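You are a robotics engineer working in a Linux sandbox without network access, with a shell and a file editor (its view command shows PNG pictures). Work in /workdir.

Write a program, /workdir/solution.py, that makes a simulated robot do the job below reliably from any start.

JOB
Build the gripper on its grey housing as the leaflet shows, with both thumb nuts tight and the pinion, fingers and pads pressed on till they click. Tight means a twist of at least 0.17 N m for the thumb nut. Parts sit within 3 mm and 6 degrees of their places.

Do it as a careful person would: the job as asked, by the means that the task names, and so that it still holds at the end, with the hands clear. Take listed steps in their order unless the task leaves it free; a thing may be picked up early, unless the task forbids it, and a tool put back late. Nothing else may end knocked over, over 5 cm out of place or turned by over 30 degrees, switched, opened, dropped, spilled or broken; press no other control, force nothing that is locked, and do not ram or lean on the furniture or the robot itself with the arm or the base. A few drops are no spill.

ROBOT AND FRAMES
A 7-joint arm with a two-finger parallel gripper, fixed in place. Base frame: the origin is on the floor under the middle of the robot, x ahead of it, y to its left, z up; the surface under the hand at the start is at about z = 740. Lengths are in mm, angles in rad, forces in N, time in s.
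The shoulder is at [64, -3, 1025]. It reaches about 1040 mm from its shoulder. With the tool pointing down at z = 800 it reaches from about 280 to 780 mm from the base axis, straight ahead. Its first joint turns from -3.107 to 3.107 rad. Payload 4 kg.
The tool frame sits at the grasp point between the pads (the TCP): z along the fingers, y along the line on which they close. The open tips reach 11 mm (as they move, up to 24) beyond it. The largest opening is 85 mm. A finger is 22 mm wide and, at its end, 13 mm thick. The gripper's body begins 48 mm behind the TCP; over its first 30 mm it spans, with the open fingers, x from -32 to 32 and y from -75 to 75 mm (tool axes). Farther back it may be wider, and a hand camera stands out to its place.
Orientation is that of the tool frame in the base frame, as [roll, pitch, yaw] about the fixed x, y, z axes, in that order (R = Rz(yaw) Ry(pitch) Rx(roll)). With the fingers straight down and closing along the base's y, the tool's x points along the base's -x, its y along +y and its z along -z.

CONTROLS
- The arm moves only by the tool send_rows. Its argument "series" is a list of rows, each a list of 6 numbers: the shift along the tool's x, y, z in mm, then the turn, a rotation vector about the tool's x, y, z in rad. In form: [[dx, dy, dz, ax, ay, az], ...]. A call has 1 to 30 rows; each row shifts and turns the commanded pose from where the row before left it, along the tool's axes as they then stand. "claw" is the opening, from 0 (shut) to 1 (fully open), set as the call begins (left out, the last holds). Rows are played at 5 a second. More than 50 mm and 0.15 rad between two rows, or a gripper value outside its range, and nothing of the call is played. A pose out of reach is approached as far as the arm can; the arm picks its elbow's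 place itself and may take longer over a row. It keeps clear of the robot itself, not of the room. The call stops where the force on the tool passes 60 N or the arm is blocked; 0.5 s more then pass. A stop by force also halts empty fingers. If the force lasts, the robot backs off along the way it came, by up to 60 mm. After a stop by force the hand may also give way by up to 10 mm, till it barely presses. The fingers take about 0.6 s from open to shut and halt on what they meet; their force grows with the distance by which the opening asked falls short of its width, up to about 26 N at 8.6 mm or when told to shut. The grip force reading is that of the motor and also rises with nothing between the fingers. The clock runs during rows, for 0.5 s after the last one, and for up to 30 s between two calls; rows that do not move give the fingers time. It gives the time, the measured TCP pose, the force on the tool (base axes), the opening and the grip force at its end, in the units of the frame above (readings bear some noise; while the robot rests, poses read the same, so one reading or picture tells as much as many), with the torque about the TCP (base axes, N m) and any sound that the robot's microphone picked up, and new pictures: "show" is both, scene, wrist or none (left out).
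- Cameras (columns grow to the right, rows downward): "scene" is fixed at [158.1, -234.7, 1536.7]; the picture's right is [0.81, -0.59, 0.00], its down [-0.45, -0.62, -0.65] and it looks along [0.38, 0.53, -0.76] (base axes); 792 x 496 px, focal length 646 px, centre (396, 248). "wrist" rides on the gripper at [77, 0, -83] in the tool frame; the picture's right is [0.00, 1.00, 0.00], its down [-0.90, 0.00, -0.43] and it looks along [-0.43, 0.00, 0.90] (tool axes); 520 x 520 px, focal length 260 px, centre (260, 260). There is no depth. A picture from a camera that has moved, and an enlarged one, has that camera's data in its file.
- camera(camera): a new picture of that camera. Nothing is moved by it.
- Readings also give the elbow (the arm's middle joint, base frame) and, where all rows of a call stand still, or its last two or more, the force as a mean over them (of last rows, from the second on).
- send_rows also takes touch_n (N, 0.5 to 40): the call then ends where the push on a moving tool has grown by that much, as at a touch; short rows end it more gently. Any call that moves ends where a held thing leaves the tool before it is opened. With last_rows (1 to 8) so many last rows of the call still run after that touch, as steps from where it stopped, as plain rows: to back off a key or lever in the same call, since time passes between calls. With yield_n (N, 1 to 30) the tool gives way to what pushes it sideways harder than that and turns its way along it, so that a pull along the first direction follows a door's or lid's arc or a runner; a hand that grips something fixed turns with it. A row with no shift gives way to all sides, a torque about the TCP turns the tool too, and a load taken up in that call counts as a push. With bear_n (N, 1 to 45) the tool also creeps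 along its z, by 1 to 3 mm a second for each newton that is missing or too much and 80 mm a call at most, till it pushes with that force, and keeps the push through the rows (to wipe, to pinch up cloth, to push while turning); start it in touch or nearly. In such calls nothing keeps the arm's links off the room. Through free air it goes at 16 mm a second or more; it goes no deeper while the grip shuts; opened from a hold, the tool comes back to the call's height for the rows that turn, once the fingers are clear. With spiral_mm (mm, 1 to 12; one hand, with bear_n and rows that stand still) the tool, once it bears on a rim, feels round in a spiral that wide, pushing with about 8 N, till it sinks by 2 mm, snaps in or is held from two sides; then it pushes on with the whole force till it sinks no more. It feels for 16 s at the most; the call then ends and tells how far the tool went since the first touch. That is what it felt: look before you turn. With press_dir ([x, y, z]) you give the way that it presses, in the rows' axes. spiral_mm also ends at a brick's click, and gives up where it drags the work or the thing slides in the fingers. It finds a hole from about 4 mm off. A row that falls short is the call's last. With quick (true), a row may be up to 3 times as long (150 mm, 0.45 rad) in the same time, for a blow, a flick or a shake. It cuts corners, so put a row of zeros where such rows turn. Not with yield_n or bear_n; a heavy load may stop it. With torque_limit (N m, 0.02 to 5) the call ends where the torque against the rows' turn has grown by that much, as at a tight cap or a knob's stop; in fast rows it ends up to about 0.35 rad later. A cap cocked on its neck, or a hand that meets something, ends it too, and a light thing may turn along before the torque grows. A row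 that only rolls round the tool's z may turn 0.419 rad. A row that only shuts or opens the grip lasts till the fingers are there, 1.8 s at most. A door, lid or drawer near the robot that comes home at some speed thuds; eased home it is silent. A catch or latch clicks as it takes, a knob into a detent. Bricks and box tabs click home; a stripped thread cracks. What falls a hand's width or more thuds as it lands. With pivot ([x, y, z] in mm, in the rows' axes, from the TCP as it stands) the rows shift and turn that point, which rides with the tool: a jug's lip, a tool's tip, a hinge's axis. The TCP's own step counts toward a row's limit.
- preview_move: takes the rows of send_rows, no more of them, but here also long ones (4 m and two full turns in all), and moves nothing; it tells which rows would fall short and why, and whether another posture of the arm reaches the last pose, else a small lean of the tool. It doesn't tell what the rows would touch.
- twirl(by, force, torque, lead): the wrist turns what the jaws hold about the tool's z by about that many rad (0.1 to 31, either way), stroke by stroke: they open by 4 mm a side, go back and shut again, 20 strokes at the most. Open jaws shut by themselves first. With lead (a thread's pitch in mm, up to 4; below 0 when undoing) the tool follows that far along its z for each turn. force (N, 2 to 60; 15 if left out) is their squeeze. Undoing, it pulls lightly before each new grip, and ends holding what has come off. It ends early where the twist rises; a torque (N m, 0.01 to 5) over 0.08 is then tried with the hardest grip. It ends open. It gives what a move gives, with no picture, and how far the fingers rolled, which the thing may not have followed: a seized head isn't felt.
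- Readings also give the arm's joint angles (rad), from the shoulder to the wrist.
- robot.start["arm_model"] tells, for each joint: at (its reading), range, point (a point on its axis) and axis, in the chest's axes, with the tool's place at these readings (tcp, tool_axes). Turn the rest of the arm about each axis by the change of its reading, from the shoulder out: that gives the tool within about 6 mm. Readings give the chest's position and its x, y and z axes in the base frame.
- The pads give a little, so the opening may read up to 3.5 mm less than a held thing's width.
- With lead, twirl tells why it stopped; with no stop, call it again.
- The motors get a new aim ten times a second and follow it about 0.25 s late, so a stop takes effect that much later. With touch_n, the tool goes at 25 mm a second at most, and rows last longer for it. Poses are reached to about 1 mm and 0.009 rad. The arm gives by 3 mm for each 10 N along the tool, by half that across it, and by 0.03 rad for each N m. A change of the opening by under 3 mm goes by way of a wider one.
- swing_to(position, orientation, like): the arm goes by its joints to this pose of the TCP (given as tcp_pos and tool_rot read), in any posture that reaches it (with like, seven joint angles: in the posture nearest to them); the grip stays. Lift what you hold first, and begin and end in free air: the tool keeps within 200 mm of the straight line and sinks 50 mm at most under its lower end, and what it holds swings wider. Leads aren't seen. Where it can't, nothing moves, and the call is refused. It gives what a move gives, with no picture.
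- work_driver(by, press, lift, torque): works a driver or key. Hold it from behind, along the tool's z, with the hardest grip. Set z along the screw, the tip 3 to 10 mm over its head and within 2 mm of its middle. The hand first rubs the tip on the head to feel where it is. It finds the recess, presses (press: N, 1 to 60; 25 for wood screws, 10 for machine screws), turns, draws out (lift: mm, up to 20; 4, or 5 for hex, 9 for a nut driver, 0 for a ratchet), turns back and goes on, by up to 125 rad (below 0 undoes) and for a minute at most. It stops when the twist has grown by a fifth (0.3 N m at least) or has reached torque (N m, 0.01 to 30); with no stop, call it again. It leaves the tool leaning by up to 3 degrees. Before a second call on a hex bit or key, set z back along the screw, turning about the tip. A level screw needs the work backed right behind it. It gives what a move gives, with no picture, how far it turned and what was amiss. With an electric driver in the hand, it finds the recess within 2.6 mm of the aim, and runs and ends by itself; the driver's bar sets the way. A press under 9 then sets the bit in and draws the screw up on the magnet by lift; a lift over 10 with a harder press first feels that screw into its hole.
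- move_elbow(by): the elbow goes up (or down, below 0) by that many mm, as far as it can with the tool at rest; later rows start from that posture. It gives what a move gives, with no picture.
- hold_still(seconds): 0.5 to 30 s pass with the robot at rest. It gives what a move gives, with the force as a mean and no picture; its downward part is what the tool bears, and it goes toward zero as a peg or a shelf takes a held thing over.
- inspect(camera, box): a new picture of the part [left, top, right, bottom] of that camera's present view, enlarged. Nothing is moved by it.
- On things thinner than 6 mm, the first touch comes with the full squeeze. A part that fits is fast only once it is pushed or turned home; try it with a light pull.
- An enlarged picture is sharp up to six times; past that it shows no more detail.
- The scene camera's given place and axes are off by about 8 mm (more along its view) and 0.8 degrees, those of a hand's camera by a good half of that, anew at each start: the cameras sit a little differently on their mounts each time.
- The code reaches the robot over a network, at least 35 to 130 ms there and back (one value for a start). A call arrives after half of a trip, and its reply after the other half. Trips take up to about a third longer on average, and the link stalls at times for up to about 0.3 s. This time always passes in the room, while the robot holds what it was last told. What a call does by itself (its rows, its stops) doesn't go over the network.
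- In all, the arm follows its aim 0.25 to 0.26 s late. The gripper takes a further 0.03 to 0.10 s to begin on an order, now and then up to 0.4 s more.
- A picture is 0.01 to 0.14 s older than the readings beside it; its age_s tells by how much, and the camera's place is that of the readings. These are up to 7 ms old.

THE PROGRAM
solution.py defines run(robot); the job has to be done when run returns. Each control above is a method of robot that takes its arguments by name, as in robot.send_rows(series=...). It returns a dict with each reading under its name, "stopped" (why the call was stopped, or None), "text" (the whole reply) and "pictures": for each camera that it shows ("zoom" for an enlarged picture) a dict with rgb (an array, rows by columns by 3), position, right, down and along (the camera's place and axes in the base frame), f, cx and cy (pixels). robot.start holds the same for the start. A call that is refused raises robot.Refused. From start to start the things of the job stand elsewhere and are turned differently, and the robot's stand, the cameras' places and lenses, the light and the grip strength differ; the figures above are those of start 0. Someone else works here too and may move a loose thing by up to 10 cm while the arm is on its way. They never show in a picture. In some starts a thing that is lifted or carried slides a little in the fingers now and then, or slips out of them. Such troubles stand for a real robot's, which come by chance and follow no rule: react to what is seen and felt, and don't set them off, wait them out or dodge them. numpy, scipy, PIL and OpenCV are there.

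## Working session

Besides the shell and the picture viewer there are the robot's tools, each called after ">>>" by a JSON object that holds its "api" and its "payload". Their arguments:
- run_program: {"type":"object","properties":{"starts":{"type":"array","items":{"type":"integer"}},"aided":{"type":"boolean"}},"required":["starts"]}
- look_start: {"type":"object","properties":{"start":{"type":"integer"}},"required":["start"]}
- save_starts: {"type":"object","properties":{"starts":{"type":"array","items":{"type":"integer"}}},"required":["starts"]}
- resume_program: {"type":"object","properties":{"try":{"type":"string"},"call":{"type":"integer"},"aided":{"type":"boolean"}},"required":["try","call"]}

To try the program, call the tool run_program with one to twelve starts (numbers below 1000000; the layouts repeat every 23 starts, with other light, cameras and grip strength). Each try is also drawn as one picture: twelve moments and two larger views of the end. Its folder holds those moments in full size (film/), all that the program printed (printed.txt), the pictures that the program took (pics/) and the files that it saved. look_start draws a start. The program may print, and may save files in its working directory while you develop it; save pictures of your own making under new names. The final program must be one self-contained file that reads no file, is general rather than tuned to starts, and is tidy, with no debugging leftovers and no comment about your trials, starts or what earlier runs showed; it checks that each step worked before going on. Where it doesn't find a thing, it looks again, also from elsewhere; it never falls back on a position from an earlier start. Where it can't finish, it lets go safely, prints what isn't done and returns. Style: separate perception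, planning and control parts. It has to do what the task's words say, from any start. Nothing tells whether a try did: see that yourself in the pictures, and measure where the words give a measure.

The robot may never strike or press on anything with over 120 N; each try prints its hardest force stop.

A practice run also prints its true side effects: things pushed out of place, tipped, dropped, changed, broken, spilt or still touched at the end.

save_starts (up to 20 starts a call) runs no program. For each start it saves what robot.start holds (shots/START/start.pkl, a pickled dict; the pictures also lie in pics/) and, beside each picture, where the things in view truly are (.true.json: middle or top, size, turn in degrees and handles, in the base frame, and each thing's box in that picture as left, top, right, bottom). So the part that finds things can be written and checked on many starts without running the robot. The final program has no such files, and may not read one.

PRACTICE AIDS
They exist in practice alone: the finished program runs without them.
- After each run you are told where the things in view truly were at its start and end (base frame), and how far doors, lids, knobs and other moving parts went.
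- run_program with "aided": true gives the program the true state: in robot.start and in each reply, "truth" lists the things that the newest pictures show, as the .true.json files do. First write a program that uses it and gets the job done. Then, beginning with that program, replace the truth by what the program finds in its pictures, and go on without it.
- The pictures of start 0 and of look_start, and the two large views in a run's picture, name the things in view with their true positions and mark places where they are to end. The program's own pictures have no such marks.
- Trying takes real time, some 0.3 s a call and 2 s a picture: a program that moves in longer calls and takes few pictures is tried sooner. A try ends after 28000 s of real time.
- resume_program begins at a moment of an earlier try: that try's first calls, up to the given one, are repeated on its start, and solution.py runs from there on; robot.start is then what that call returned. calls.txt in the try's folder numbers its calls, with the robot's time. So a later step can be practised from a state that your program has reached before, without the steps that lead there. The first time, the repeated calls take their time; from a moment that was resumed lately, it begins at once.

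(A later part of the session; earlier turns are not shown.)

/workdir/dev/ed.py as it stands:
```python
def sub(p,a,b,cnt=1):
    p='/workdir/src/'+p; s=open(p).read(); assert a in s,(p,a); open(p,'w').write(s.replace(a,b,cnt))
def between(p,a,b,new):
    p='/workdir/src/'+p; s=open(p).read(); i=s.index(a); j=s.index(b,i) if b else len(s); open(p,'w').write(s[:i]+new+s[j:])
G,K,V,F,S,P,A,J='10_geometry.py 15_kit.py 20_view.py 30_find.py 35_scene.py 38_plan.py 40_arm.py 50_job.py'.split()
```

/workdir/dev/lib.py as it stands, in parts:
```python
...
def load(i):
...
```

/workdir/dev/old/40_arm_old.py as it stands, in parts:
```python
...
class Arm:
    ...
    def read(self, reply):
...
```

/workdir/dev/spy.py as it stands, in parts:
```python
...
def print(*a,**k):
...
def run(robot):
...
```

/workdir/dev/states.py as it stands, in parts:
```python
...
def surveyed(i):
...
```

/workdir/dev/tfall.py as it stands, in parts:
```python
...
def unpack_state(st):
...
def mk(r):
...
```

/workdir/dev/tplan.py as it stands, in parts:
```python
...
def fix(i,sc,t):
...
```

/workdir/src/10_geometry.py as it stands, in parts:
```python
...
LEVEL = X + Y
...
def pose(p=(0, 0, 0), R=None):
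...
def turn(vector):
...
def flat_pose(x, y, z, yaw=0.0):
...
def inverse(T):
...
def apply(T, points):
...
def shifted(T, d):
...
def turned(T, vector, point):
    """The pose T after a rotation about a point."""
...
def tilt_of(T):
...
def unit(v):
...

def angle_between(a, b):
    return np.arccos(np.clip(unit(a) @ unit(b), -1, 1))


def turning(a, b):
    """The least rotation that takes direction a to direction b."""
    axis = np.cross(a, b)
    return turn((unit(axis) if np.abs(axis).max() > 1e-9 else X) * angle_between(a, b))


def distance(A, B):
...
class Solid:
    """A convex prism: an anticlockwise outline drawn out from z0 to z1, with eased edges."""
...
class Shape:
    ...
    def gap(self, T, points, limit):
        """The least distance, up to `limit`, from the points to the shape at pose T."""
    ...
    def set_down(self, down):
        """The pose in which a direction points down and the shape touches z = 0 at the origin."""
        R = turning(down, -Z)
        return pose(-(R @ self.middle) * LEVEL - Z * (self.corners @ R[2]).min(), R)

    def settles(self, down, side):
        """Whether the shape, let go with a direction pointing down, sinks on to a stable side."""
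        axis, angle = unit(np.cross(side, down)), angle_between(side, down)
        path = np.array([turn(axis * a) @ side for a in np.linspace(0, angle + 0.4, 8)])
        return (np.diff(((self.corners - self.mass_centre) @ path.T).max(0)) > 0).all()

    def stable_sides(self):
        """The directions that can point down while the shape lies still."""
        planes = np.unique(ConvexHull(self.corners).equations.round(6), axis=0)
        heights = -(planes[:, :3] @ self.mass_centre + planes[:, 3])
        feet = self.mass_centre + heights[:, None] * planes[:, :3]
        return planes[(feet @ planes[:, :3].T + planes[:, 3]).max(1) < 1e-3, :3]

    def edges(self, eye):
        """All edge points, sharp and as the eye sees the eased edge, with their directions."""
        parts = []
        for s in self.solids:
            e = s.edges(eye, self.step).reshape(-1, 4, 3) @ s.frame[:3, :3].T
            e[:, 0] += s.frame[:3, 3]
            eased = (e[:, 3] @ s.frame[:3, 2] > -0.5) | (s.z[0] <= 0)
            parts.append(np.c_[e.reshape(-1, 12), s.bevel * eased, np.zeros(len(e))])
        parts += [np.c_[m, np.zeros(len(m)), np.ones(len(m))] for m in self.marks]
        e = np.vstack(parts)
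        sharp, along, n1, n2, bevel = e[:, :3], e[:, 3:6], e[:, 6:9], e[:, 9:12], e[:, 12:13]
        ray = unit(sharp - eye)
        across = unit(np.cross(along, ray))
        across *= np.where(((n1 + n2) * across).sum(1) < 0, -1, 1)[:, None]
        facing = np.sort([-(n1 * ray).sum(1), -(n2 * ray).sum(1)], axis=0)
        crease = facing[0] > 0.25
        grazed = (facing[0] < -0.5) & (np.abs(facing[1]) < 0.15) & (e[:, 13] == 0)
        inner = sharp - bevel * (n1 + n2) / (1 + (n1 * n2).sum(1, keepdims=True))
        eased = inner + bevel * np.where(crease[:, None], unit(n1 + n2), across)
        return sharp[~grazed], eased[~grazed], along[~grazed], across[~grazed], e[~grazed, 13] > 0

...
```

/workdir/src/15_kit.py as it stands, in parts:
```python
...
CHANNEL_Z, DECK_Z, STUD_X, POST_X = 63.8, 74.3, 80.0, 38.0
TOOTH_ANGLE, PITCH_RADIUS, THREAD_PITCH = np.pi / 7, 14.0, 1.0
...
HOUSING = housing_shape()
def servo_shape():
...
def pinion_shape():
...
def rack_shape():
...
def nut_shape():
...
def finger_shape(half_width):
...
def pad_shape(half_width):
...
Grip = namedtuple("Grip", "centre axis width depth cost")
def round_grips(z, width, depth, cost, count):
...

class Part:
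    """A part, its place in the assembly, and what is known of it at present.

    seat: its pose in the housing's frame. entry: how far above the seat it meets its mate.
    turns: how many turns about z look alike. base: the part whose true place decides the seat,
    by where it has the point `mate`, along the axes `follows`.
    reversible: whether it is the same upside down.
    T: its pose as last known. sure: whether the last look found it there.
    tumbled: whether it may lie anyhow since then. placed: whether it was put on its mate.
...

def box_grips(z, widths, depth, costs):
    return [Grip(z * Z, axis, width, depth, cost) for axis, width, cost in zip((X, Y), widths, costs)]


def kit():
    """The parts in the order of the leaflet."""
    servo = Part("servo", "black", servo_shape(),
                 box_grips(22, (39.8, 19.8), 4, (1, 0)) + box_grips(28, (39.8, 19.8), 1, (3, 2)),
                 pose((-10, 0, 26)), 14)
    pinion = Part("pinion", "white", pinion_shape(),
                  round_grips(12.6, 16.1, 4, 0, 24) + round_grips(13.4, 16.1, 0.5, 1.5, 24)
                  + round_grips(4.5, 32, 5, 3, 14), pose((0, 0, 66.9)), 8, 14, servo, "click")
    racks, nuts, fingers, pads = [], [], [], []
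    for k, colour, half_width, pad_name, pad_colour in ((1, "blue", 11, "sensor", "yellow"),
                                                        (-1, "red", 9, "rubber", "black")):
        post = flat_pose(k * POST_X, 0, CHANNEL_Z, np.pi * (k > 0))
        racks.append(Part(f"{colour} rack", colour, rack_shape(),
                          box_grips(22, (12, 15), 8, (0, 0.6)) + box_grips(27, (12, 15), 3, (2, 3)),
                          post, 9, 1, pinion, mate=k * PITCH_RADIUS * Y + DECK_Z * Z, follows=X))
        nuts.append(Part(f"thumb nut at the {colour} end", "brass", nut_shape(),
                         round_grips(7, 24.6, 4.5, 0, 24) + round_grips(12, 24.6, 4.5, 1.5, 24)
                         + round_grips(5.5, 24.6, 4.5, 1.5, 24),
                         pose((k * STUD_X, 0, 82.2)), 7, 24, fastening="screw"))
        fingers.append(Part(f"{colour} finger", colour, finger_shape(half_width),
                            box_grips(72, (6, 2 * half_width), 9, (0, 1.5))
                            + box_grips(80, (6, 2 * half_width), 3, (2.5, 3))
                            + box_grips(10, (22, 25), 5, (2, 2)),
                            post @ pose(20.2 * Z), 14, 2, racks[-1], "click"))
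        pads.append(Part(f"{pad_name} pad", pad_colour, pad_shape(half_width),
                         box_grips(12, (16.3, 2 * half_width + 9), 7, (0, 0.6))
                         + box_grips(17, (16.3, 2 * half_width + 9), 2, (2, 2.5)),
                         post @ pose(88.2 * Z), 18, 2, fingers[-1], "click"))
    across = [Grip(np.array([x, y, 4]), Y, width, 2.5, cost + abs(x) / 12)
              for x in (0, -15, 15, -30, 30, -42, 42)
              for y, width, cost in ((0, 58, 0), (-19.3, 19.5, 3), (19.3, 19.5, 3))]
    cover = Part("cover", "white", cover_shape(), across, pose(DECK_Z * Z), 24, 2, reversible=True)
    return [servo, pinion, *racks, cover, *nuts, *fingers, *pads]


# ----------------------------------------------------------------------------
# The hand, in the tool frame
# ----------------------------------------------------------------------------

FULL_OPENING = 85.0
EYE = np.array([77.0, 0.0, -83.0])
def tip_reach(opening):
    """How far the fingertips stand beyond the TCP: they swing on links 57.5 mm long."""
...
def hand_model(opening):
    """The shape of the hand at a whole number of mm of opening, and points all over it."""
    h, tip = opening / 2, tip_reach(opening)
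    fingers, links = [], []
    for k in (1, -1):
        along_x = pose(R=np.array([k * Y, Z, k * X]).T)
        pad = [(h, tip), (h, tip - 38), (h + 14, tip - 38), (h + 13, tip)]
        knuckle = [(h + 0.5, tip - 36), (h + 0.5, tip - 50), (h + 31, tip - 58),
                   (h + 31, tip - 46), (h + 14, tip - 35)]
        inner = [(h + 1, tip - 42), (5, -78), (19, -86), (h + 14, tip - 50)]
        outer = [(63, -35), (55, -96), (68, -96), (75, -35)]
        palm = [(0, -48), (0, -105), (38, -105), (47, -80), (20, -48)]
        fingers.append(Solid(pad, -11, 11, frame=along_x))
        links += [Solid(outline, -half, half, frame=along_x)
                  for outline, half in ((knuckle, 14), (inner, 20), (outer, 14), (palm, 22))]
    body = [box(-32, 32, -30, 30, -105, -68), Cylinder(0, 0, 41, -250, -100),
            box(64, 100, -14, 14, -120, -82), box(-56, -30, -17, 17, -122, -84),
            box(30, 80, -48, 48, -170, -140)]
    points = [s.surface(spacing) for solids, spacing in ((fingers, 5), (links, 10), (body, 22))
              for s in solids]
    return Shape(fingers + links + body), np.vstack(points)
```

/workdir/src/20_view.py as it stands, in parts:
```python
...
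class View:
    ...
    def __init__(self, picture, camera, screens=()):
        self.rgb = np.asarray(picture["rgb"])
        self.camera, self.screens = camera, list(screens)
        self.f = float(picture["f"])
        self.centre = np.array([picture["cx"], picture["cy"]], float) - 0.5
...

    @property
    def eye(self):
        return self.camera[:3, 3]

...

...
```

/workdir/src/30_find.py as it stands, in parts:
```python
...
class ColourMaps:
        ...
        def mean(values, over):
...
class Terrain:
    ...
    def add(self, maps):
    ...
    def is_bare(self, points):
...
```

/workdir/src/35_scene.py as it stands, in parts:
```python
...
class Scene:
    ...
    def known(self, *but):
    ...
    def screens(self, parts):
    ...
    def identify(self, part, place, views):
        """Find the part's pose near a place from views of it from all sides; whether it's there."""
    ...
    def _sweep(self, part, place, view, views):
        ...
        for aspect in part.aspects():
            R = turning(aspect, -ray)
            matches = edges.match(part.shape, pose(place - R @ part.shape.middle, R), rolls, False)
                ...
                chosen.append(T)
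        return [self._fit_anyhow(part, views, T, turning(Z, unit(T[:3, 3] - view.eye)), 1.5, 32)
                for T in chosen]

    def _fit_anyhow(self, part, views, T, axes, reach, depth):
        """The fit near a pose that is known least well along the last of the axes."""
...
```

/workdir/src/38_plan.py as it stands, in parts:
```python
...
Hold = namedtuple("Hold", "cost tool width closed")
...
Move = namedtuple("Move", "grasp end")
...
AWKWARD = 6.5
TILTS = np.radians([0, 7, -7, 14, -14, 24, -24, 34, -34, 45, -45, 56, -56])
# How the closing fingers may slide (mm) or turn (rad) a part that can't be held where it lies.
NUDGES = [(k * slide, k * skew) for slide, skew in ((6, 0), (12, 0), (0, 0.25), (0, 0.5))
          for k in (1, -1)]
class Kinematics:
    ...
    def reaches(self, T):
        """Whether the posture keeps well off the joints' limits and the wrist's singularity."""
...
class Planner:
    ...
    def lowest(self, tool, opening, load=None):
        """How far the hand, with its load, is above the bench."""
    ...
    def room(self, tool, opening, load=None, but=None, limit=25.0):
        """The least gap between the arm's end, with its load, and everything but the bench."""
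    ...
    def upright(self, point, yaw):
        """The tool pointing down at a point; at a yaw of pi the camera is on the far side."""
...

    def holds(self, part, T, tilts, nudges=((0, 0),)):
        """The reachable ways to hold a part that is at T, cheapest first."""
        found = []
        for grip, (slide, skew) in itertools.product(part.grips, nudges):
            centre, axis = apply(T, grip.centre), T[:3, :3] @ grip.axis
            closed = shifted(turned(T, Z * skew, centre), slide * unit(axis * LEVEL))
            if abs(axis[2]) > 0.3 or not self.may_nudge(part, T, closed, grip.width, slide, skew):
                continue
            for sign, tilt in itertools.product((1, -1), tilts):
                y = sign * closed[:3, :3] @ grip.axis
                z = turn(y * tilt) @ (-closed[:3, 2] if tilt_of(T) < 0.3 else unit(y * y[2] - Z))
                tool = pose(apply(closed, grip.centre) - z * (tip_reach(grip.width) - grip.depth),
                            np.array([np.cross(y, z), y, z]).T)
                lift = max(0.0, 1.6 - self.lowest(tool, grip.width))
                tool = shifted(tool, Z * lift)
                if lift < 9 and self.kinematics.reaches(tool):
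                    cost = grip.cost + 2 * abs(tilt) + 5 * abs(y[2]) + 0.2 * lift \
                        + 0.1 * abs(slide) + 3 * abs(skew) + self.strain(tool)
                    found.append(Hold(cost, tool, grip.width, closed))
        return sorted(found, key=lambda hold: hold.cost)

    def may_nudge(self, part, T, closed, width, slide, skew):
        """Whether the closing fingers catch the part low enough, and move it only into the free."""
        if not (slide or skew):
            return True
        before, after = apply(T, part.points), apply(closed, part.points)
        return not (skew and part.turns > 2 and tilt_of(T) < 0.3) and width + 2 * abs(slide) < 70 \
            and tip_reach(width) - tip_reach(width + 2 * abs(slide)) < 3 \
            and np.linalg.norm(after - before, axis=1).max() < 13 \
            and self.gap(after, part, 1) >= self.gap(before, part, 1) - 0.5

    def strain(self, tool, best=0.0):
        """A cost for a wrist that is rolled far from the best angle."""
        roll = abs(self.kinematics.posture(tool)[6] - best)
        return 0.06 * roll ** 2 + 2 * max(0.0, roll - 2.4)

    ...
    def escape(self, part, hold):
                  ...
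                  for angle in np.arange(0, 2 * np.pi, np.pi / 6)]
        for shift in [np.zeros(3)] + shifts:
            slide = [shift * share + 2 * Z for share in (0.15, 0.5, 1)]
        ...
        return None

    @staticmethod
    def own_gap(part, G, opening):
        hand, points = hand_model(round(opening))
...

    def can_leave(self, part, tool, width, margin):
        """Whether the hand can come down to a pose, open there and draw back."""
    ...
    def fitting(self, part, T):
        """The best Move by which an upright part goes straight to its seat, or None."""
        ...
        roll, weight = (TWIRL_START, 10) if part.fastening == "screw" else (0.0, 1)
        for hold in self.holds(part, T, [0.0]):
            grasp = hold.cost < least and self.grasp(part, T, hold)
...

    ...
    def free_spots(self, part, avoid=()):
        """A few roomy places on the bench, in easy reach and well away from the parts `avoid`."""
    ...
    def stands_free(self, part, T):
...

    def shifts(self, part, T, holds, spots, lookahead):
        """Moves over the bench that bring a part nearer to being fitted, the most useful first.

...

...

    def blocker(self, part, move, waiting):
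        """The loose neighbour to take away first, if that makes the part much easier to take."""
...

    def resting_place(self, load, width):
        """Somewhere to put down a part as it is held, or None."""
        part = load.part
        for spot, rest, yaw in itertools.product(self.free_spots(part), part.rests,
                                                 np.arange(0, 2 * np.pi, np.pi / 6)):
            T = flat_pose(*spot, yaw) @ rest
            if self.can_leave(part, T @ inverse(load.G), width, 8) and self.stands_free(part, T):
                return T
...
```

```bash
cd /workdir/dev; cat > run.sh <<'EOF'
#!/bin/bash
cd /workdir/dev; PYTHONPATH=.:$PYTHONPATH exec python3 "$@"
EOF
chmod +x run.sh; cat > /tmp/e.py <<'EOF'
from ed import *
sub(G,'''def angle_between(a, b):
    return np.arccos(np.clip(unit(a) @ unit(b), -1, 1))


def turning(a, b):
    """The least rotation that takes direction a to direction b."""
    axis = np.cross(a, b)
    return turn((unit(axis) if np.abs(axis).max() > 1e-9 else X) * angle_between(a, b))
''','''def turning(a, b):
    """The least rotation vector that takes direction a to direction b."""
    axis = np.cross(a, b)
    sine = np.linalg.norm(axis)
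    return (axis / sine if sine > 1e-9 else X) * np.arctan2(sine, a @ b)
''')
sub(G,'R = turning(down, -Z)','R = turn(turning(down, -Z))')
between(G,'    def settles(','    def stable_sides','''    def settles(self, side, lean):
        """Whether the shape sinks back on to a stable side if tipped a bit more than by `lean`."""
        path = np.array([turn(-v) @ side for v in np.linspace(0, lean + 0.4 * unit(lean), 8)])
        return (np.diff(((self.corners - self.mass_centre) @ path.T).max(0)) > 0).all()

''')
sub(G,'turn(-v) @ side','turn(v) @ side')
sub(S,'R = turning(aspect, -ray)','R = turn(turning(aspect, -ray))')
sub(S,'''        return [self._fit_anyhow(part, views, T, turning(Z, unit(T[:3, 3] - view.eye)), 1.5, 32)
                for T in chosen]''','''        return [self._fit_anyhow(part, views, T, turn(turning(Z, T[:3, 3] - view.eye)), 1.5, 32)
                for T in chosen]''')
sub(K,'''    @property
    def place(self):''','''    def settled(self, T):
        """The pose in which the part comes to lie if it is let go on the bench at T."""
        side = T[:3, :3] @ self.sides[(self.sides @ T[2, :3]).argmin()]
        foot = min(apply(T, self.shape.corners), key=lambda corner: corner[2])
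        T = turned(T, turning(side, -Z), foot)
        return shifted(T, Z * (foot[2] - apply(T, self.shape.corners)[:, 2].min()))

    @property
    def place(self):''')
sub(K,'''def box_grips(z, widths, depth, costs):
    return [Grip(z * Z, axis, width, depth, cost) for axis, width, cost in zip((X, Y), widths, costs)]


''','')
sub(K,'''class Part:''','''def box_grips(centre, widths, depth, costs):
    return [Grip(centre, axis, width, depth, cost)
            for axis, width, cost in zip((X, Y, Z), widths, costs) if width]


class Part:''')
between(K,'def kit():','    across = ','''def kit():
    """The parts in the order of the leaflet."""
    servo = Part("servo", "black", servo_shape(),
                 box_grips(22 * Z, (39.8, 19.8), 4, (1, 0))
                 + box_grips(28 * Z, (39.8, 19.8), 1, (3, 2))
                 + box_grips(10 * Z, (39.8, 19.8), 1, (4, 3)), pose((-10, 0, 26)), 14)
    pinion = Part("pinion", "white", pinion_shape(),
                  round_grips(12.6, 16.1, 4, 0, 24) + round_grips(13.4, 16.1, 0.5, 1.5, 24)
                  + round_grips(4.5, 32, 5, 3, 14) + [Grip(9.05 * Z, Z, 18.1, 5, 4)],
                  pose((0, 0, 66.9)), 8, 14, servo, "click")
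    on_bar = [grip for x in (25, 50, 75) for grip in (
        Grip(np.array([x, -20.1, 6]), Y, 16.6, 3, 6), Grip(np.array([x, -22.4, 4.9]), Z, 9.8, 4, 6))]
    racks, nuts, fingers, pads = [], [], [], []
    for k, colour, half_width, pad_name, pad_colour in ((1, "blue", 11, "sensor", "yellow"),
                                                        (-1, "red", 9, "rubber", "black")):
        post = flat_pose(k * POST_X, 0, CHANNEL_Z, np.pi * (k > 0))
        racks.append(Part(f"{colour} rack", colour, rack_shape(),
                          box_grips(22 * Z, (12, 15), 8, (0, 0.6))
                          + box_grips(27 * Z, (12, 15), 3, (2, 3)) + on_bar,
                          post, 9, 1, pinion, mate=k * PITCH_RADIUS * Y + DECK_Z * Z, follows=X))
        nuts.append(Part(f"thumb nut at the {colour} end", "brass", nut_shape(),
                         round_grips(7, 24.6, 4.5, 0, 24) + round_grips(12, 24.6, 4.5, 1.5, 24)
                         + round_grips(5.5, 24.6, 4.5, 1.5, 24) + [Grip(7 * Z, Z, 14, 5, 4)],
                         pose((k * STUD_X, 0, 82.2)), 7, 24, fastening="screw"))
        fingers.append(Part(f"{colour} finger", colour, finger_shape(half_width),
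                            box_grips(72 * Z, (6, 2 * half_width), 9, (0, 1.5))
                            + box_grips(80 * Z, (6, 2 * half_width), 3, (2.5, 3))
                            + box_grips(45.8 * Z, (6, 34), 5, (3, 3))
                            + box_grips(10 * Z, (22, 25), 5, (2, 2)),
                            post @ pose(20.2 * Z), 14, 2, racks[-1], "click"))
        sleeve = (16.3, 2 * half_width + 9, 23.9)
        pads.append(Part(f"{pad_name} pad", pad_colour, pad_shape(half_width),
                         box_grips(12 * Z, sleeve, 7, (0, 0.6, 4))
                         + box_grips(17 * Z, sleeve, 2, (2, 2.5))
                         + box_grips(7 * Z, sleeve, 2, (3, 3.5)),
                         post @ pose(88.2 * Z), 18, 2, fingers[-1], "click"))
''')
sub(K,'zip((X, Y, Z), widths, costs) if width]','zip((X, Y, Z), widths, costs)]')

sub(P,'''# How the closing''','''# By how much a part may lean as it is let go.
LEANS = (0.0, 0.25, 0.5, 0.75)
# How the closing''')
between(P,'    def holds(','    def may_nudge','''    def holds(self, part, T, tilts, nudges=((0, 0),)):
        """The reachable ways to hold a part that is at T, cheapest first."""
        found = []
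        for grip, (slide, skew) in itertools.product(part.grips, nudges):
            centre, axis = apply(T, grip.centre), T[:3, :3] @ grip.axis
            closed = shifted(turned(T, Z * skew, centre), slide * unit(axis * LEVEL))
            if abs(axis[2]) > 0.6 or not self.may_nudge(part, T, closed, grip.width, slide, skew):
                continue
            for sign in (1, -1):
                y = sign * closed[:3, :3] @ grip.axis
                z = -closed[:3, 2] if tilt_of(T) < 0.3 else unit(y * y[2] - Z)
                plumb = pose(apply(closed, grip.centre), np.array([np.cross(y, z), y, z]).T)
                for tilt in tilts:
                    low = plumb @ pose(R=turn(Y * tilt)) \\
                        @ pose(Z * (grip.depth - tip_reach(grip.width)))
                    tool = self.off_bench(part, closed, low, grip.width)
                    if tool is not None and self.kinematics.reaches(tool):
                        cost = grip.cost + 2 * abs(tilt) + 5 * abs(y[2]) + 0.1 * abs(slide) \\
                            + 3 * abs(skew) + 0.2 * distance(low, tool) + self.strain(tool)
                        found.append(Hold(cost, tool, grip.width, closed))
        return sorted(found, key=lambda hold: hold.cost)

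    def off_bench(self, part, T, tool, width):
        """The tool, slid up along its pads till it clears the bench; None if it loses the part."""
        lack = 1.6 - self.lowest(tool, width)
        if lack <= 0:
            return tool
        up = Z - tool[2, 1] * tool[:3, 1]
        tool = shifted(tool, up * lack / up[2])
        x, y, z = apply(inverse(tool) @ T, part.points).T
        bites = np.minimum(PAD_WIDTH / 2 - np.abs(x), tip_reach(width) - z)
        faces = np.abs(np.subtract.outer((width / 2, -width / 2), y)) < 1
        return tool if lack < 12 and (faces & (bites > 2.5)).any(1).all() else None

''')
sub(K,'''FULL_OPENING = 85.0''','''FULL_OPENING, PAD_WIDTH = 85.0, 22.0''')
sub(K,'Solid(pad, -11, 11, frame=along_x)','Solid(pad, -PAD_WIDTH / 2, PAD_WIDTH / 2, frame=along_x)')
between(P,'        for shift in [np.zeros(3)] + shifts:','    @staticmethod\n    def own_gap','''        for need, shift in itertools.product((3, least), [np.zeros(3)] + shifts):
            slide = [shift * share + 2 * Z for share in (0.15, 0.5, 1)]
            rise = [shift + height * Z for height in (14, 25, 50)]
            if all(self.gap(points + d, part, 3) >= need for d in rise) \\
                    and all(self.gap(points + d, part, 1) >= least for d in slide) \\
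                    and self.kinematics.reaches(shifted(hold.tool, rise[1])) \\
                    and all(self.room(shifted(hold.tool, d), hold.width, but=part, limit=2) >= 2
                            for d in slide[1:] + rise):
                return shift
        return None

''')
between(P,'    def shifts(','    def blocker','''    def rests(self, part, grip, sides):
        """(cost, pose) pairs in which a part may be let go, given the tool's pose in its frame.

        It stands on one of the sides, or leans so little that it sinks on to it.
        """
        y, z = grip[:3, 1], grip[:3, 2]
        for side in sides[(sides @ z > -0.3) & (np.abs(sides @ y) < 0.3)]:
            to_tool = turning(side, z)
            for lean in LEANS:
                tip = lean * unit(to_tool)
                if lean and (lean > np.linalg.norm(to_tool) or not part.shape.settles(side, tip)):
                    break
                down = turn(tip) @ side
                if down @ z > 0.5:
                    yield 4 * np.arccos(-side[2]) + 2 * lean + 5 * abs(side @ y), \\
                        shifted(part.shape.set_down(down), Z * self.scene.bench)

    def landings(self, part, hold, sides):
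        """(cost, hold, rest) triples, with the hold so slid that it clears the bench at the rest."""
        grip = inverse(hold.closed) @ hold.tool
        for cost, rest in self.rests(part, grip, sides):
            tool = self.off_bench(part, rest, rest @ grip, hold.width)
            if tool is not None:
                slid = hold._replace(cost=hold.cost + 0.2 * distance(tool, rest @ grip),
                                     tool=hold.closed @ inverse(rest) @ tool)
                if self.lowest(slid.tool, hold.width) > 1:
                    yield cost + slid.cost, slid, rest

    def places(self, part, rest, G, width, spots):
        """The poses, like `rest` but at one of the spots, to which the hand can bring a part."""
        for spot in spots:
            ends = [flat_pose(*spot[:2], 0, yaw) @ rest for yaw in np.arange(16) * np.pi / 8]
            for end in sorted(ends, key=lambda end: self.strain(end @ inverse(G))):
                if self.can_leave(part, end @ inverse(G), width, 8) and self.stands_free(part, end):
                    yield end

    def shifts(self, part, T, nudges, sides, spots):
        """(cost, grasp, some ends) for moves that put a part on one of the sides, best first."""
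        landings = sorted((landing for hold in self.holds(part, T, TILTS, nudges)
                           for landing in self.landings(part, hold, sides)), key=lambda t: t[0])
        grasps = ((cost - hold.cost, self.grasp(part, T, hold), rest)
                  for cost, hold, rest in landings)
        for cost, grasp, rest in itertools.islice(filter(lambda t: t[1], grasps), 30):
            ends = list(itertools.islice(self.places(part, rest, grasp.G, grasp.width, spots), 10))
            if ends:
                yield cost + grasp.cost, grasp, ends

    def leads_on(self, part, end, spots):
        """Whether a part that is let go at a pose can next be fitted, or turned more upright."""
        T = part.settled(end)
        if tilt_of(T) < 0.3:
            return bool(self.fitting(part, T))
        sides = part.sides[np.arccos(-part.sides[:, 2]) < tilt_of(T) - 0.7]
        return any(self.shifts(part, T, STRAIGHT, sides, spots[:2]))

    def shifting(self, part, avoid=()):
        """The best Move that takes a part to a free place and more upright; or None."""
        spots, options = self.free_spots(part, avoid), []
        sides = part.sides if part.tumbled else part.sides[:1]
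        for nudges in (STRAIGHT, NUDGES):
            options += itertools.islice(self.shifts(part, part.T, nudges, sides, spots), 8)
            if any(grasp.cost < AWKWARD - 2 + 3 * part.tumbled for _, grasp, _ in options):
                break
        moves = [Move(grasp, end) for _, grasp, ends in sorted(options, key=lambda t: t[0])
                 for end in ends]
        useful = (move for move in moves[:30] if self.leads_on(part, move.end, spots))
        return next(itertools.chain(useful, moves), None)

''')
sub(P,'''NUDGES = [(k * slide''','''STRAIGHT = [(0, 0)]
NUDGES = [(k * slide''')
sub(P,'def holds(self, part, T, tilts, nudges=((0, 0),)):','def holds(self, part, T, tilts, nudges):')
sub(P,'self.holds(part, T, [0.0]):','self.holds(part, T, [0.0], STRAIGHT):')
between(P,'    def resting_place',None,'''    def resting_place(self, load, width):
        """Somewhere to put down a part as it is held, or None."""
        (part, G), spots = load, self.free_spots(load.part)
        rests = sorted(self.rests(part, inverse(G), part.sides), key=lambda t: t[0])
        return next((end for _, rest in rests
                     for end in self.places(part, rest, G, width, spots)), None)
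''')
EOF
./run.sh /tmp/e.py && (timeout 560 ./run.sh tplan.py 0 1 2 3 4 5 6 7 8 9 10 11 > /tmp/a.txt 2>&1 & timeout 560 ./run.sh tplan.py 12 13 14 15 16 17 18 19 20 21 22 > /tmp/b.txt 2>&1; wait); cat /tmp/a.txt /tmp/b.txt
```

```text
0 17s [pinion r=740 tilt7 w16.1 o30 c2.8 8s]
1 27s early[servo r=582 tilt14 w39.8 o54 c1.9 3s] early[cover r=669 tilt14 w19.5 o26 c5.9 11s] pinion 16/2.4 e6 [blue fing r=739 tilt7 w22 o36 c1.7 3s] [sensor pa r=762 tilt14 w31 o45 c1.1 3s]
2 7s 
3 10s [red finge r=792 tilt24 w6 o20 c0.9 3s]
4 12s [servo r=736 tilt14 w19.8 o34 c0.6 3s] [rubber pa r=728 tilt14 w27 o41 c1.1 3s]
5 18s [pinion r=777 tilt14 w16.1 o30 c2.8 11s]
6 44s early<rubber pa blocked (None)>[servo r=551 tilt0 w19.8 o34 c0.1 3s] [pinion r=841 tilt24 w16.1 o30 c4.2 10s] [rubber pa r=514 tilt14 w27 o36 c2.5 5s]
7 13s early[rubber pa r=568 tilt14 w16.3 o30 c2.4 3s] [red finge r=852 tilt34 w6 o20 c1.2 2s]
8 18s early[cover r=578 tilt0 w19.5 o26 c5.1 11s]
9 17s [cover r=775 tilt24 w19.5 o49 c7.7 nudge12/-0.00 7s] [blue fing r=713 tilt7 w22 o36 c1.7 3s]
10 15s early[cover r=607 tilt0 w58 o64 c1.9 4s]
11 23s early[thumb nut r=546 tilt7 w24.6 o39 c3.0 esc6 7s] [blue rack r=762 tilt7 w12 o26 c0.2 3s] cover 58/0.0 e14 [rubber pa r=757 tilt7 w16.3 o30 c0.2 3s]
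12 22s early[servo r=446 tilt0 w39.8 o54 c1.0 3s] early[thumb nut r=570 tilt14 w24.6 o39 c2.6 7s] [blue rack r=702 tilt24 w12 o26 c1.1 2s] blue fing 6/5.3 e6 [rubber pa r=829 tilt24 w16.3 o30 c0.9 2s]
13 12s cover 58/0.1 e14 [thumb nut r=248 tilt7 w24.6 o39 c0.3 3s] [red finge r=801 tilt56 w6 o20 c2.1 3s]
14 21s [pinion r=781 tilt14 w16.1 o30 c2.8 10s] [red finge r=712 tilt7 w6 o20 c0.2 2s]
15 11s [red rack r=712 tilt24 w12 o26 c1.1 3s]
16 15s [servo r=750 tilt7 w39.8 o54 c1.2 3s] cover 58/1.3 e40
17 12s 
18 21s early[thumb nut r=571 tilt14 w24.6 o39 c0.8 6s] [servo r=740 tilt7 w39.8 o54 c1.3 4s] cover 58/3.9 e0
19 25s early[rubber pa r=525 tilt14 w27 o46 c4.0 nudge0/-0.25 11s] [red rack r=745 tilt24 w12 o26 c1.1 3s] cover 58/2.6 e25 [red finge r=782 tilt24 w6 o20 c0.9 3s]
20 16s [servo r=768 tilt14 w39.8 o54 c1.5 3s] [red rack r=824 tilt24 w12 o26 c0.8 3s] cover 58/4.7 e14 sensor pa 16/5.9 e0
21 24s early[cover r=680 tilt0 w19.5 o26 c4.9 10s] [blue fing r=755 tilt24 w6 o20 c1.0 3s]
22 25s early[red finge r=727 tilt7 w6 o20 c0.3 3s] [cover r=844 tilt45 w19.5 o37 c8.4 nudge6/-0.00 12s] [sensor pa r=726 tilt7 w16.3 o30 c0.3 3s]
```

```bash
cd /workdir/dev; cat > tside.py <<'EOF'
from states import *
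from tplan import fix
rng=np.random.default_rng(int(sys.argv[1]))
def solve(sc,pl,part):
    out=[]
    for k in range(6):
        t=time.time()
        if pl.fitting(part,part.T): return 'OK '+' '.join(out)
        g=pl.shifting(part)
        if not g: return 'FAIL '+' '.join(out)+f' {time.time()-t:.0f}s'
        a=round(180-np.degrees(tilt_of(part.T@inverse(g[0].before)))); b=round(180-np.degrees(tilt_of(g.end@inverse(g[0].G))))
        part.T=part.settled(g.end); part.tumbled=tilt_of(part.T)>0.05
        out.append(f'[w{g[0].width} c{g[0].cost:.1f} {a}>{b} let{np.degrees(tilt_of(g.end)):.0f} ->{np.degrees(tilt_of(part.T)):.0f} {time.time()-t:.0f}s]')
    return 'LOOP '+' '.join(out)
if __name__=='__main__':
  for k in map(int,sys.argv[2:]):
    i=int(rng.integers(23)); sc,pl,st,t,D=surveyed(i); fix(i,sc,t); part=sc.parts[k]
    for p in sc.parts[:k]: p.T=sc.H@p.seat; p.placed=p.sure=True
    seen=set()
    for side in part.sides[1:]:
        key=round(np.degrees(np.arccos(-side[2]))/3)
        if part.turns>2 and key in seen or (part.reversible and side[2]>.9): continue
        seen.add(key)
        while 1:
            T=flat_pose(*(sc.H[:2,3]+rng.uniform(-220,220,2)),sc.bench,rng.uniform(0,7))@part.shape.set_down(side)
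            if pl.gap(apply(T,part.points),part,5)>=5 and sc.terrain.is_bare(apply(T,part.points)).mean()>.9 and 330<np.hypot(*(T[:2,3]-pl.kinematics.shoulder[:2]))<720: break
        part.T=T; part.tumbled=True
        print(i,part.name[:10],side.round(2),f'r={np.hypot(*(T[:2,3]-pl.kinematics.shoulder[:2])):.0f} gapH={HOUSING.gap(sc.H,apply(T,part.points),200):.0f}',solve(sc,pl,part),flush=True)
EOF
(timeout 560 ./run.sh tside.py 1 0 2 4 7 9 > /tmp/a.txt 2>&1 & timeout 560 ./run.sh tside.py 2 5 1 10 3 > /tmp/b.txt 2>&1; wait); cat /tmp/a.txt /tmp/b.txt
```

```text
10 servo [-1.  0. -0.] r=687 gapH=139 OK [w19.8 c0.9 24>52 let14 ->0 3s]
10 servo [-0.43  0.    0.9 ] r=356 gapH=92 OK [w19.8 c0.4 7>57 let90 ->90 4s] [w19.8 c1.2 34>56 let0 ->0 3s]
10 servo [ 0. -1.  0.] r=464 gapH=50 OK [w39.8 c1.0 0>0 let90 ->90 2s] [w39.8 c2.4 34>56 let0 ->0 3s]
10 servo [-0.  1. -0.] r=620 gapH=87 FAIL  7s
10 servo [1. 0. 0.] r=551 gapH=107 OK [w19.8 c1.0 24>52 let14 ->0 4s]
11 blue rack [-0.97 -0.    0.24] r=614 gapH=66 OK [w16.6 c6.3 7>54 let43 ->0 4s]
11 blue rack [-0.97  0.25  0.  ] r=629 gapH=70 OK [w15 c7.2 20>47 let29 ->0 4s]
11 blue rack [ 0. -1.  0.] r=629 gapH=107 OK [w12 c0.2 7>54 let29 ->0 3s]
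11 blue rack [ 0.   -0.76  0.65] r=644 gapH=10 OK [w12 c1.9 45>57 let29 ->0 3s]
11 blue rack [0.24 0.97 0.  ] r=507 gapH=54 OK [w12 c4.8 14>47 let43 ->0 3s]
12 cover [-1.  0. -0.] r=417 gapH=77 OK [w58 c1.2 34>34 let90 ->90 11s] [w58 c1.2 34>42 let14 ->0 5s]
12 cover [-0. -1.  0.] r=413 gapH=86 FAIL  1s
12 cover [0. 1. 0.] r=400 gapH=107 FAIL  1s
12 cover [1. 0. 0.] r=375 gapH=119 OK [w58 c1.2 34>34 let90 ->90 13s] [w58 c4.8 34>42 let14 ->0 8s]
4 blue finge [-0.99  0.    0.12] r=616 gapH=56 OK [w22 c2.8 0>0 let97 ->97 3s] [w25 c4.5 45>52 let0 ->0 3s]
4 blue finge [ 0.  -1.  -0.1] r=525 gapH=89 OK [w6 c0.0 0>0 let84 ->84 3s] [w22 c3.8 34>50 let0 ->0 3s]
4 blue finge [ 0. -0.  1.] r=711 gapH=149 OK [w22 c2.3 7>60 let113 ->84 5s] [w6 c1.2 34>50 let0 ->0 5s]
4 blue finge [ 0.   1.  -0.1] r=458 gapH=77 LOOP [w6 c0.0 0>0 let84 ->84 4s] [w6 c0.1 0>0 let84 ->84 4s] [w6 c0.1 0>0 let84 ->84 4s] [w6 c0.1 0>0 let84 ->84 4s] [w6 c0.1 0>0 let84 ->84 4s] [w6 c0.1 0>0 let84 ->84 4s]
4 blue finge [0.99 0.   0.12] r=357 gapH=101 OK [w34 c5.6 45>52 let0 ->0 2s]
17 sensor pad [-1.  0.  0.] r=372 gapH=108 OK [w31 c0.7 0>0 let90 ->90 3s] [w31 c3.4 34>56 let0 ->0 3s]
17 sensor pad [ 0. -1.  0.] r=548 gapH=5 OK [w23.9 c6.1 14>14 let90 ->90 3s] [w16.3 c0.7 14>47 let29 ->0 3s]
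17 sensor pad [0. 0. 1.] r=419 gapH=69 OK [w31 c1.3 7>54 let119 ->90 4s] [w31 c3.5 34>56 let0 ->0 4s]
17 sensor pad [0. 1. 0.] r=616 gapH=14 OK [w23.9 c4.7 14>14 let90 ->90 6s] [w16.3 c0.7 14>47 let29 ->0 4s]
17 sensor pad [1. 0. 0.] r=454 gapH=98 OK [w31 c3.4 34>56 let0 ->0 4s]
19 thumb nut  [-0.99 -0.13 -0.  ] r=645 gapH=54 OK [w24.6 c2.4 15>47 let43 ->0 5s]
19 thumb nut  [-0.  0.  1.] r=380 gapH=151 OK [w24.6 c2.2 34>56 let90 ->90 10s] [w24.6 c1.0 7>54 let29 ->0 5s]
6 pinion [-1. -0. -0.] r=651 gapH=76 OK [w32 c4.4 15>54 let43 ->0 14s]
6 pinion [-0.81 -0.    0.59] r=693 gapH=90 OK [w32 c6.7 21>39 let90 ->90 11s] [w32 c3.1 0>47 let43 ->0 16s]
6 pinion [ 0. -0.  1.] r=480 gapH=35 OK [w32 c4.2 34>56 let90 ->90 23s] [w32 c3.1 0>47 let43 ->0 18s]
15 rubber pad [-1.  0.  0.] r=678 gapH=47 OK [w27 c0.7 0>0 let90 ->90 4s] [w27 c3.4 34>56 let0 ->0 3s]
15 rubber pad [ 0. -1.  0.] r=655 gapH=37 OK [w16.3 c0.3 7>54 let29 ->0 4s]
15 rubber pad [0. 0. 1.] r=605 gapH=25 OK [w27 c1.2 7>54 let119 ->90 5s] [w27 c4.8 45>45 let0 ->0 3s]
15 rubber pad [0. 1. 0.] r=644 gapH=10 OK [w16.3 c0.3 7>7 let90 ->90 5s] [w16.3 c0.9 24>52 let14 ->0 3s]
15 rubber pad [1. 0. 0.] r=505 gapH=61 OK [w27 c3.4 34>56 let0 ->0 3s]
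20 red rack [-0.97 -0.    0.24] r=683 gapH=83 OK [w16.6 c6.0 0>0 let104 ->104 3s] [w15 c5.1 24>51 let29 ->0 4s]
20 red rack [-0.97  0.25  0.  ] r=492 gapH=66 OK [w15 c7.2 20>47 let29 ->0 4s]
20 red rack [ 0. -1.  0.] r=332 gapH=113 OK [w12 c1.2 34>56 let0 ->0 4s]
20 red rack [ 0.   -0.76  0.65] r=429 gapH=152 OK [w12 c0.1 0>41 let90 ->90 4s] [w12 c1.2 34>56 let0 ->0 4s]
20 red rack [0.24 0.97 0.  ] r=564 gapH=113 OK [w12 c5.3 16>54 let29 ->0 3s]
```

```bash
cd /workdir/dev; cat > /tmp/e.py <<'EOF'
from ed import *
between(P,'''            to_tool = turning(side, z)''','    def landings','''            to_tool, low = turning(side, z), part.shape.poise(side)
            for lean in LEANS:
                tip = lean * unit(to_tool)
                down = turn(tip) @ side
                fall = part.shape.poise(down) - low
                if lean > np.linalg.norm(to_tool) or fall > 11:
                    break
                if down @ z > 0.5 and (not lean or part.shape.settles(side, tip)):
                    yield 6 * np.arccos(-side[2]) + lean + 0.15 * fall + 5 * abs(side @ y), \\
                        shifted(part.shape.set_down(down), Z * self.scene.bench)

''')
between(G,'    def settles(','    def stable_sides','''    def poise(self, down):
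        """How high the centre of mass is while a direction points down."""
        return ((self.corners - self.mass_centre) @ down).max()

    def settles(self, side, lean):
        """Whether the shape sinks back on to a stable side if tipped a bit more than by `lean`."""
        path = np.linspace(0, lean + 0.4 * unit(lean), 8)
        return (np.diff([self.poise(turn(v) @ side) for v in path]) > 0).all()

''')
EOF
./run.sh /tmp/e.py; cat > /tmp/t.py <<'EOF'
from states import *
from tplan import fix
sc,pl,st,t,D=surveyed(4); part=sc.parts[7]
for p in sc.parts[:7]: p.T=sc.H@p.seat; p.placed=p.sure=True
sp=pl.free_spots(part); part.tumbled=True
for yaw in np.arange(8)*np.pi/4:
    T=part.T=flat_pose(*sp[0],yaw)@part.shape.set_down(part.sides[4])
    hs=pl.holds(part,T,TILTS,STRAIGHT)
    L=sorted((l for h in hs for l in pl.landings(part,h,part.sides[:1])),key=lambda t:t[0])
    print(round(yaw,2),len(hs),[(round(c,1),h.width,round(180-np.degrees(tilt_of(h.tool))),bool(g:=pl.grasp(part,T,h)),g and len(list(pl.places(part,r,g.G,g.width,sp[:1])))) for c,h,r in L[:7]])
EOF
./run.sh /tmp/t.py
```

```text
0.0 102 [(np.float64(1.2), 6, 34, False, None), (np.float64(1.5), 6, 34, True, 6), (np.float64(1.6), 6, 45, False, None), (np.float64(2.3), 6, 45, False, None), (np.float64(3.0), 6, 56, False, None), (np.float64(3.7), 6, 34, False, None), (np.float64(3.9), 22, 34, True, 5)]
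0.79 70 []
1.57 39 []
2.36 98 [(np.float64(1.2), 6, 34, True, 8), (np.float64(1.6), 6, 45, True, 10), (np.float64(1.7), 6, 34, True, 6), (np.float64(2.6), 6, 45, True, 10), (np.float64(3.7), 6, 34, True, 8), (np.float64(3.9), 22, 34, True, 5), (np.float64(4.1), 6, 56, True, 12)]
3.14 102 [(np.float64(1.2), 6, 34, True, 8), (np.float64(1.6), 6, 45, True, 10), (np.float64(1.7), 6, 34, True, 6), (np.float64(2.2), 6, 45, True, 10), (np.float64(2.6), 6, 56, False, None), (np.float64(3.7), 6, 34, True, 8), (np.float64(3.9), 22, 34, True, 5)]
3.93 66 [(np.float64(1.2), 6, 34, True, 8), (np.float64(2.5), 6, 34, True, 6), (np.float64(3.7), 6, 34, True, 8), (np.float64(3.8), 22, 34, True, 5), (np.float64(4.1), 22, 45, False, None), (np.float64(4.2), 6, 34, True, 7), (np.float64(4.6), 6, 45, False, None)]
4.71 38 [(np.float64(1.2), 6, 34, False, None), (np.float64(3.7), 6, 34, False, None), (np.float64(3.8), 22, 34, True, 5), (np.float64(4.1), 22, 45, False, None), (np.float64(4.2), 6, 34, True, 7)]
5.5 98 [(np.float64(1.2), 6, 34, True, 8), (np.float64(1.6), 6, 45, True, 10), (np.float64(1.9), 6, 34, True, 6), (np.float64(2.3), 6, 45, True, 10), (np.float64(2.6), 6, 56, False, None), (np.float64(3.7), 6, 34, True, 8), (np.float64(3.9), 22, 34, True, 5)]
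```

```bash
cd /workdir/dev; (timeout 560 ./run.sh tside.py 1 0 2 4 7 8 7 8 0 > /tmp/a.txt 2>&1 & timeout 560 ./run.sh tside.py 3 7 8 7 8 0 0 2 > /tmp/b.txt 2>&1; wait); cat /tmp/a.txt /tmp/b.txt | grep -vE "OK (\[[^]]*\] ?){1,2}$"; cat /tmp/a.txt /tmp/b.txt | wc -l
```

```text
10 servo [-0.  1. -0.] r=620 gapH=87 FAIL  7s
12 cover [-0. -1.  0.] r=413 gapH=86 FAIL  1s
12 cover [0. 1. 0.] r=400 gapH=107 FAIL  1s
17 red finger [ 0.   1.  -0.1] r=614 gapH=8 FAIL  7s
74
```

```bash
cd /workdir/dev; python3 - <<'EOF'
s=open('tside.py').read()
s=s.replace("""        if not g: return""","""        b=pl.blocker(part,g,())
        if b: out.append('<blocker '+b.name+'>'); b.T=None; continue
        if not g: return""")
open('tside.py','w').write(s)
EOF
(timeout 200 ./run.sh tside.py 1 0  > /tmp/a.txt 2>&1 & cat > /tmp/t.py <<'EOF'
import sys; sys.argv=['x']
from tfall import *
import cProfile,pstats
f=sorted(glob.glob('/workdir/runs/026*/drop*'))
for g in f:
    d=pickle.load(gzip.open(g)); print(g,d['k'],d['truth']['centre'],d['truth']['tilt'],len(d['close']))
d=pickle.load(gzip.open([g for g in f if pickle.load(gzip.open(g))['k']==1][0])); sc,pl=unpack_state(d['state']); part=sc.parts[d['k']]; c=np.array(d['truth']['centre'],float); part.tumbled=True
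views=[mk(r) for r in d['close']][:4]
for v in views: v.screens+=sc.screens(sc.known(part))
part.T=None; part.seat=shifted(part.seat,1000*Z)
cProfile.run('print(sc.identify(part,c+(8,-6,10),views))','/tmp/prof'); pstats.Stats('/tmp/prof').sort_stats('cumtime').print_stats(28)
EOF
./run.sh /tmp/t.py | cut -c1-150; wait); cat /tmp/a.txt
```

```text
/workdir/runs/026_start0/drop0069.pkl.gz 0 [633.0, 136.0, 764.0] 0 5
/workdir/runs/026_start1/drop0133.pkl.gz 1 [532.0, 347.0, 817.0] 0 5
/workdir/runs/026_start11/drop0084.pkl.gz 0 [519.0, 500.0, 751.0] 89 5
/workdir/runs/026_start13/drop0122.pkl.gz 2 [498.0, 73.0, 748.0] 133 5
/workdir/runs/026_start3/drop0143.pkl.gz 3 [512.0, 270.0, 821.0] 0 5
/workdir/runs/026_start4/drop0204.pkl.gz 4 [572.0, 120.0, 819.0] 0 5
True
Mon Dec 21 21:06:55 2026    /tmp/prof

         31049986 function calls in 142.851 seconds

   Ordered by: cumulative time
   List reduced from 231 to 28 due to restriction <28>

   ncalls  tottime  percall  cumtime  percall filename:lineno(function)
        1    0.000    0.000  142.851  142.851 {built-in method builtins.exec}
        1    0.000    0.000  142.851  142.851 <string>:1(<module>)
        1    0.000    0.000  142.851  142.851 /workdir/src/35_scene.py:209(identify)
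       19    0.003    0.000  140.508    7.395 /workdir/src/35_scene.py:243(_fit_anyhow)
       55    0.199    0.004  140.362    2.552 /workdir/src/20_view.py:215(fit_pose)
      310    0.132    0.000  135.236    0.436 /workdir/src/20_view.py:228(scan_at)
     1268    0.308    0.000  135.009    0.106 /workdir/src/20_view.py:66(__init__)
        1    0.002    0.002  122.828  122.828 /workdir/src/35_scene.py:229(_sweep)
     1268    3.581    0.003   66.733    0.053 /workdir/src/10_geometry.py:247(edges)
    17654    3.727    0.000   56.603    0.003 /workdir/src/10_geometry.py:135(edges)
   322168   11.863    0.000   52.899    0.000 /workdir/src/10_geometry.py:180(line)
     6290    3.955    0.001   51.263    0.008 /workdir/src/10_geometry.py:193(cast)
    87807   25.143    0.000   47.124    0.001 /workdir/src/10_geometry.py:145(hit)
     1268    0.088    0.000   32.248    0.025 /workdir/src/20_view.py:23(in_sight)
     1268    0.478    0.000   31.940    0.025 /workdir/src/20_view.py:12(range_to)
     1268    0.250    0.000   24.605    0.019 /workdir/src/10_geometry.py:268(visible)
   565371   23.504    0.000   23.504    0.000 {method 'reduce' of 'numpy.ufunc' objects}
     1240    3.387    0.003   10.053    0.008 /workdir/src/20_view.py:85(_measure)
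    89787    0.197    0.000    9.509    0.000 {method 'max' of 'numpy.ndarray' objects}
    89103    0.153    0.000    9.138    0.000 {method 'min' of 'numpy.ndarray' objects}
   331941    2.934    0.000    9.124    0.000 /workdir/src/10_geometry.py:88(unit)
     3720    0.038    0.000    4.047    0.001 /workdir/src/20_view.py:57(sample)


10 servo [-1.  0. -0.] r=687 gapH=139 OK [w19.8 c0.9 24>52 let14 ->0 3s]
10 servo [-0.43  0.    0.9 ] r=356 gapH=92 OK [w19.8 c0.4 7>57 let90 ->90 4s] [w19.8 c1.2 34>56 let0 ->0 3s]
10 servo [ 0. -1.  0.] r=464 gapH=50 OK [w39.8 c1.0 0>0 let90 ->90 4s] [w39.8 c2.4 34>56 let0 ->0 2s]
10 servo [-0.  1. -0.] r=620 gapH=87 OK <blocker red rack> [w39.8 c2.5 34>56 let0 ->0 4s]
10 servo [1. 0. 0.] r=551 gapH=107 OK [w19.8 c1.0 24>52 let14 ->0 3s]
```

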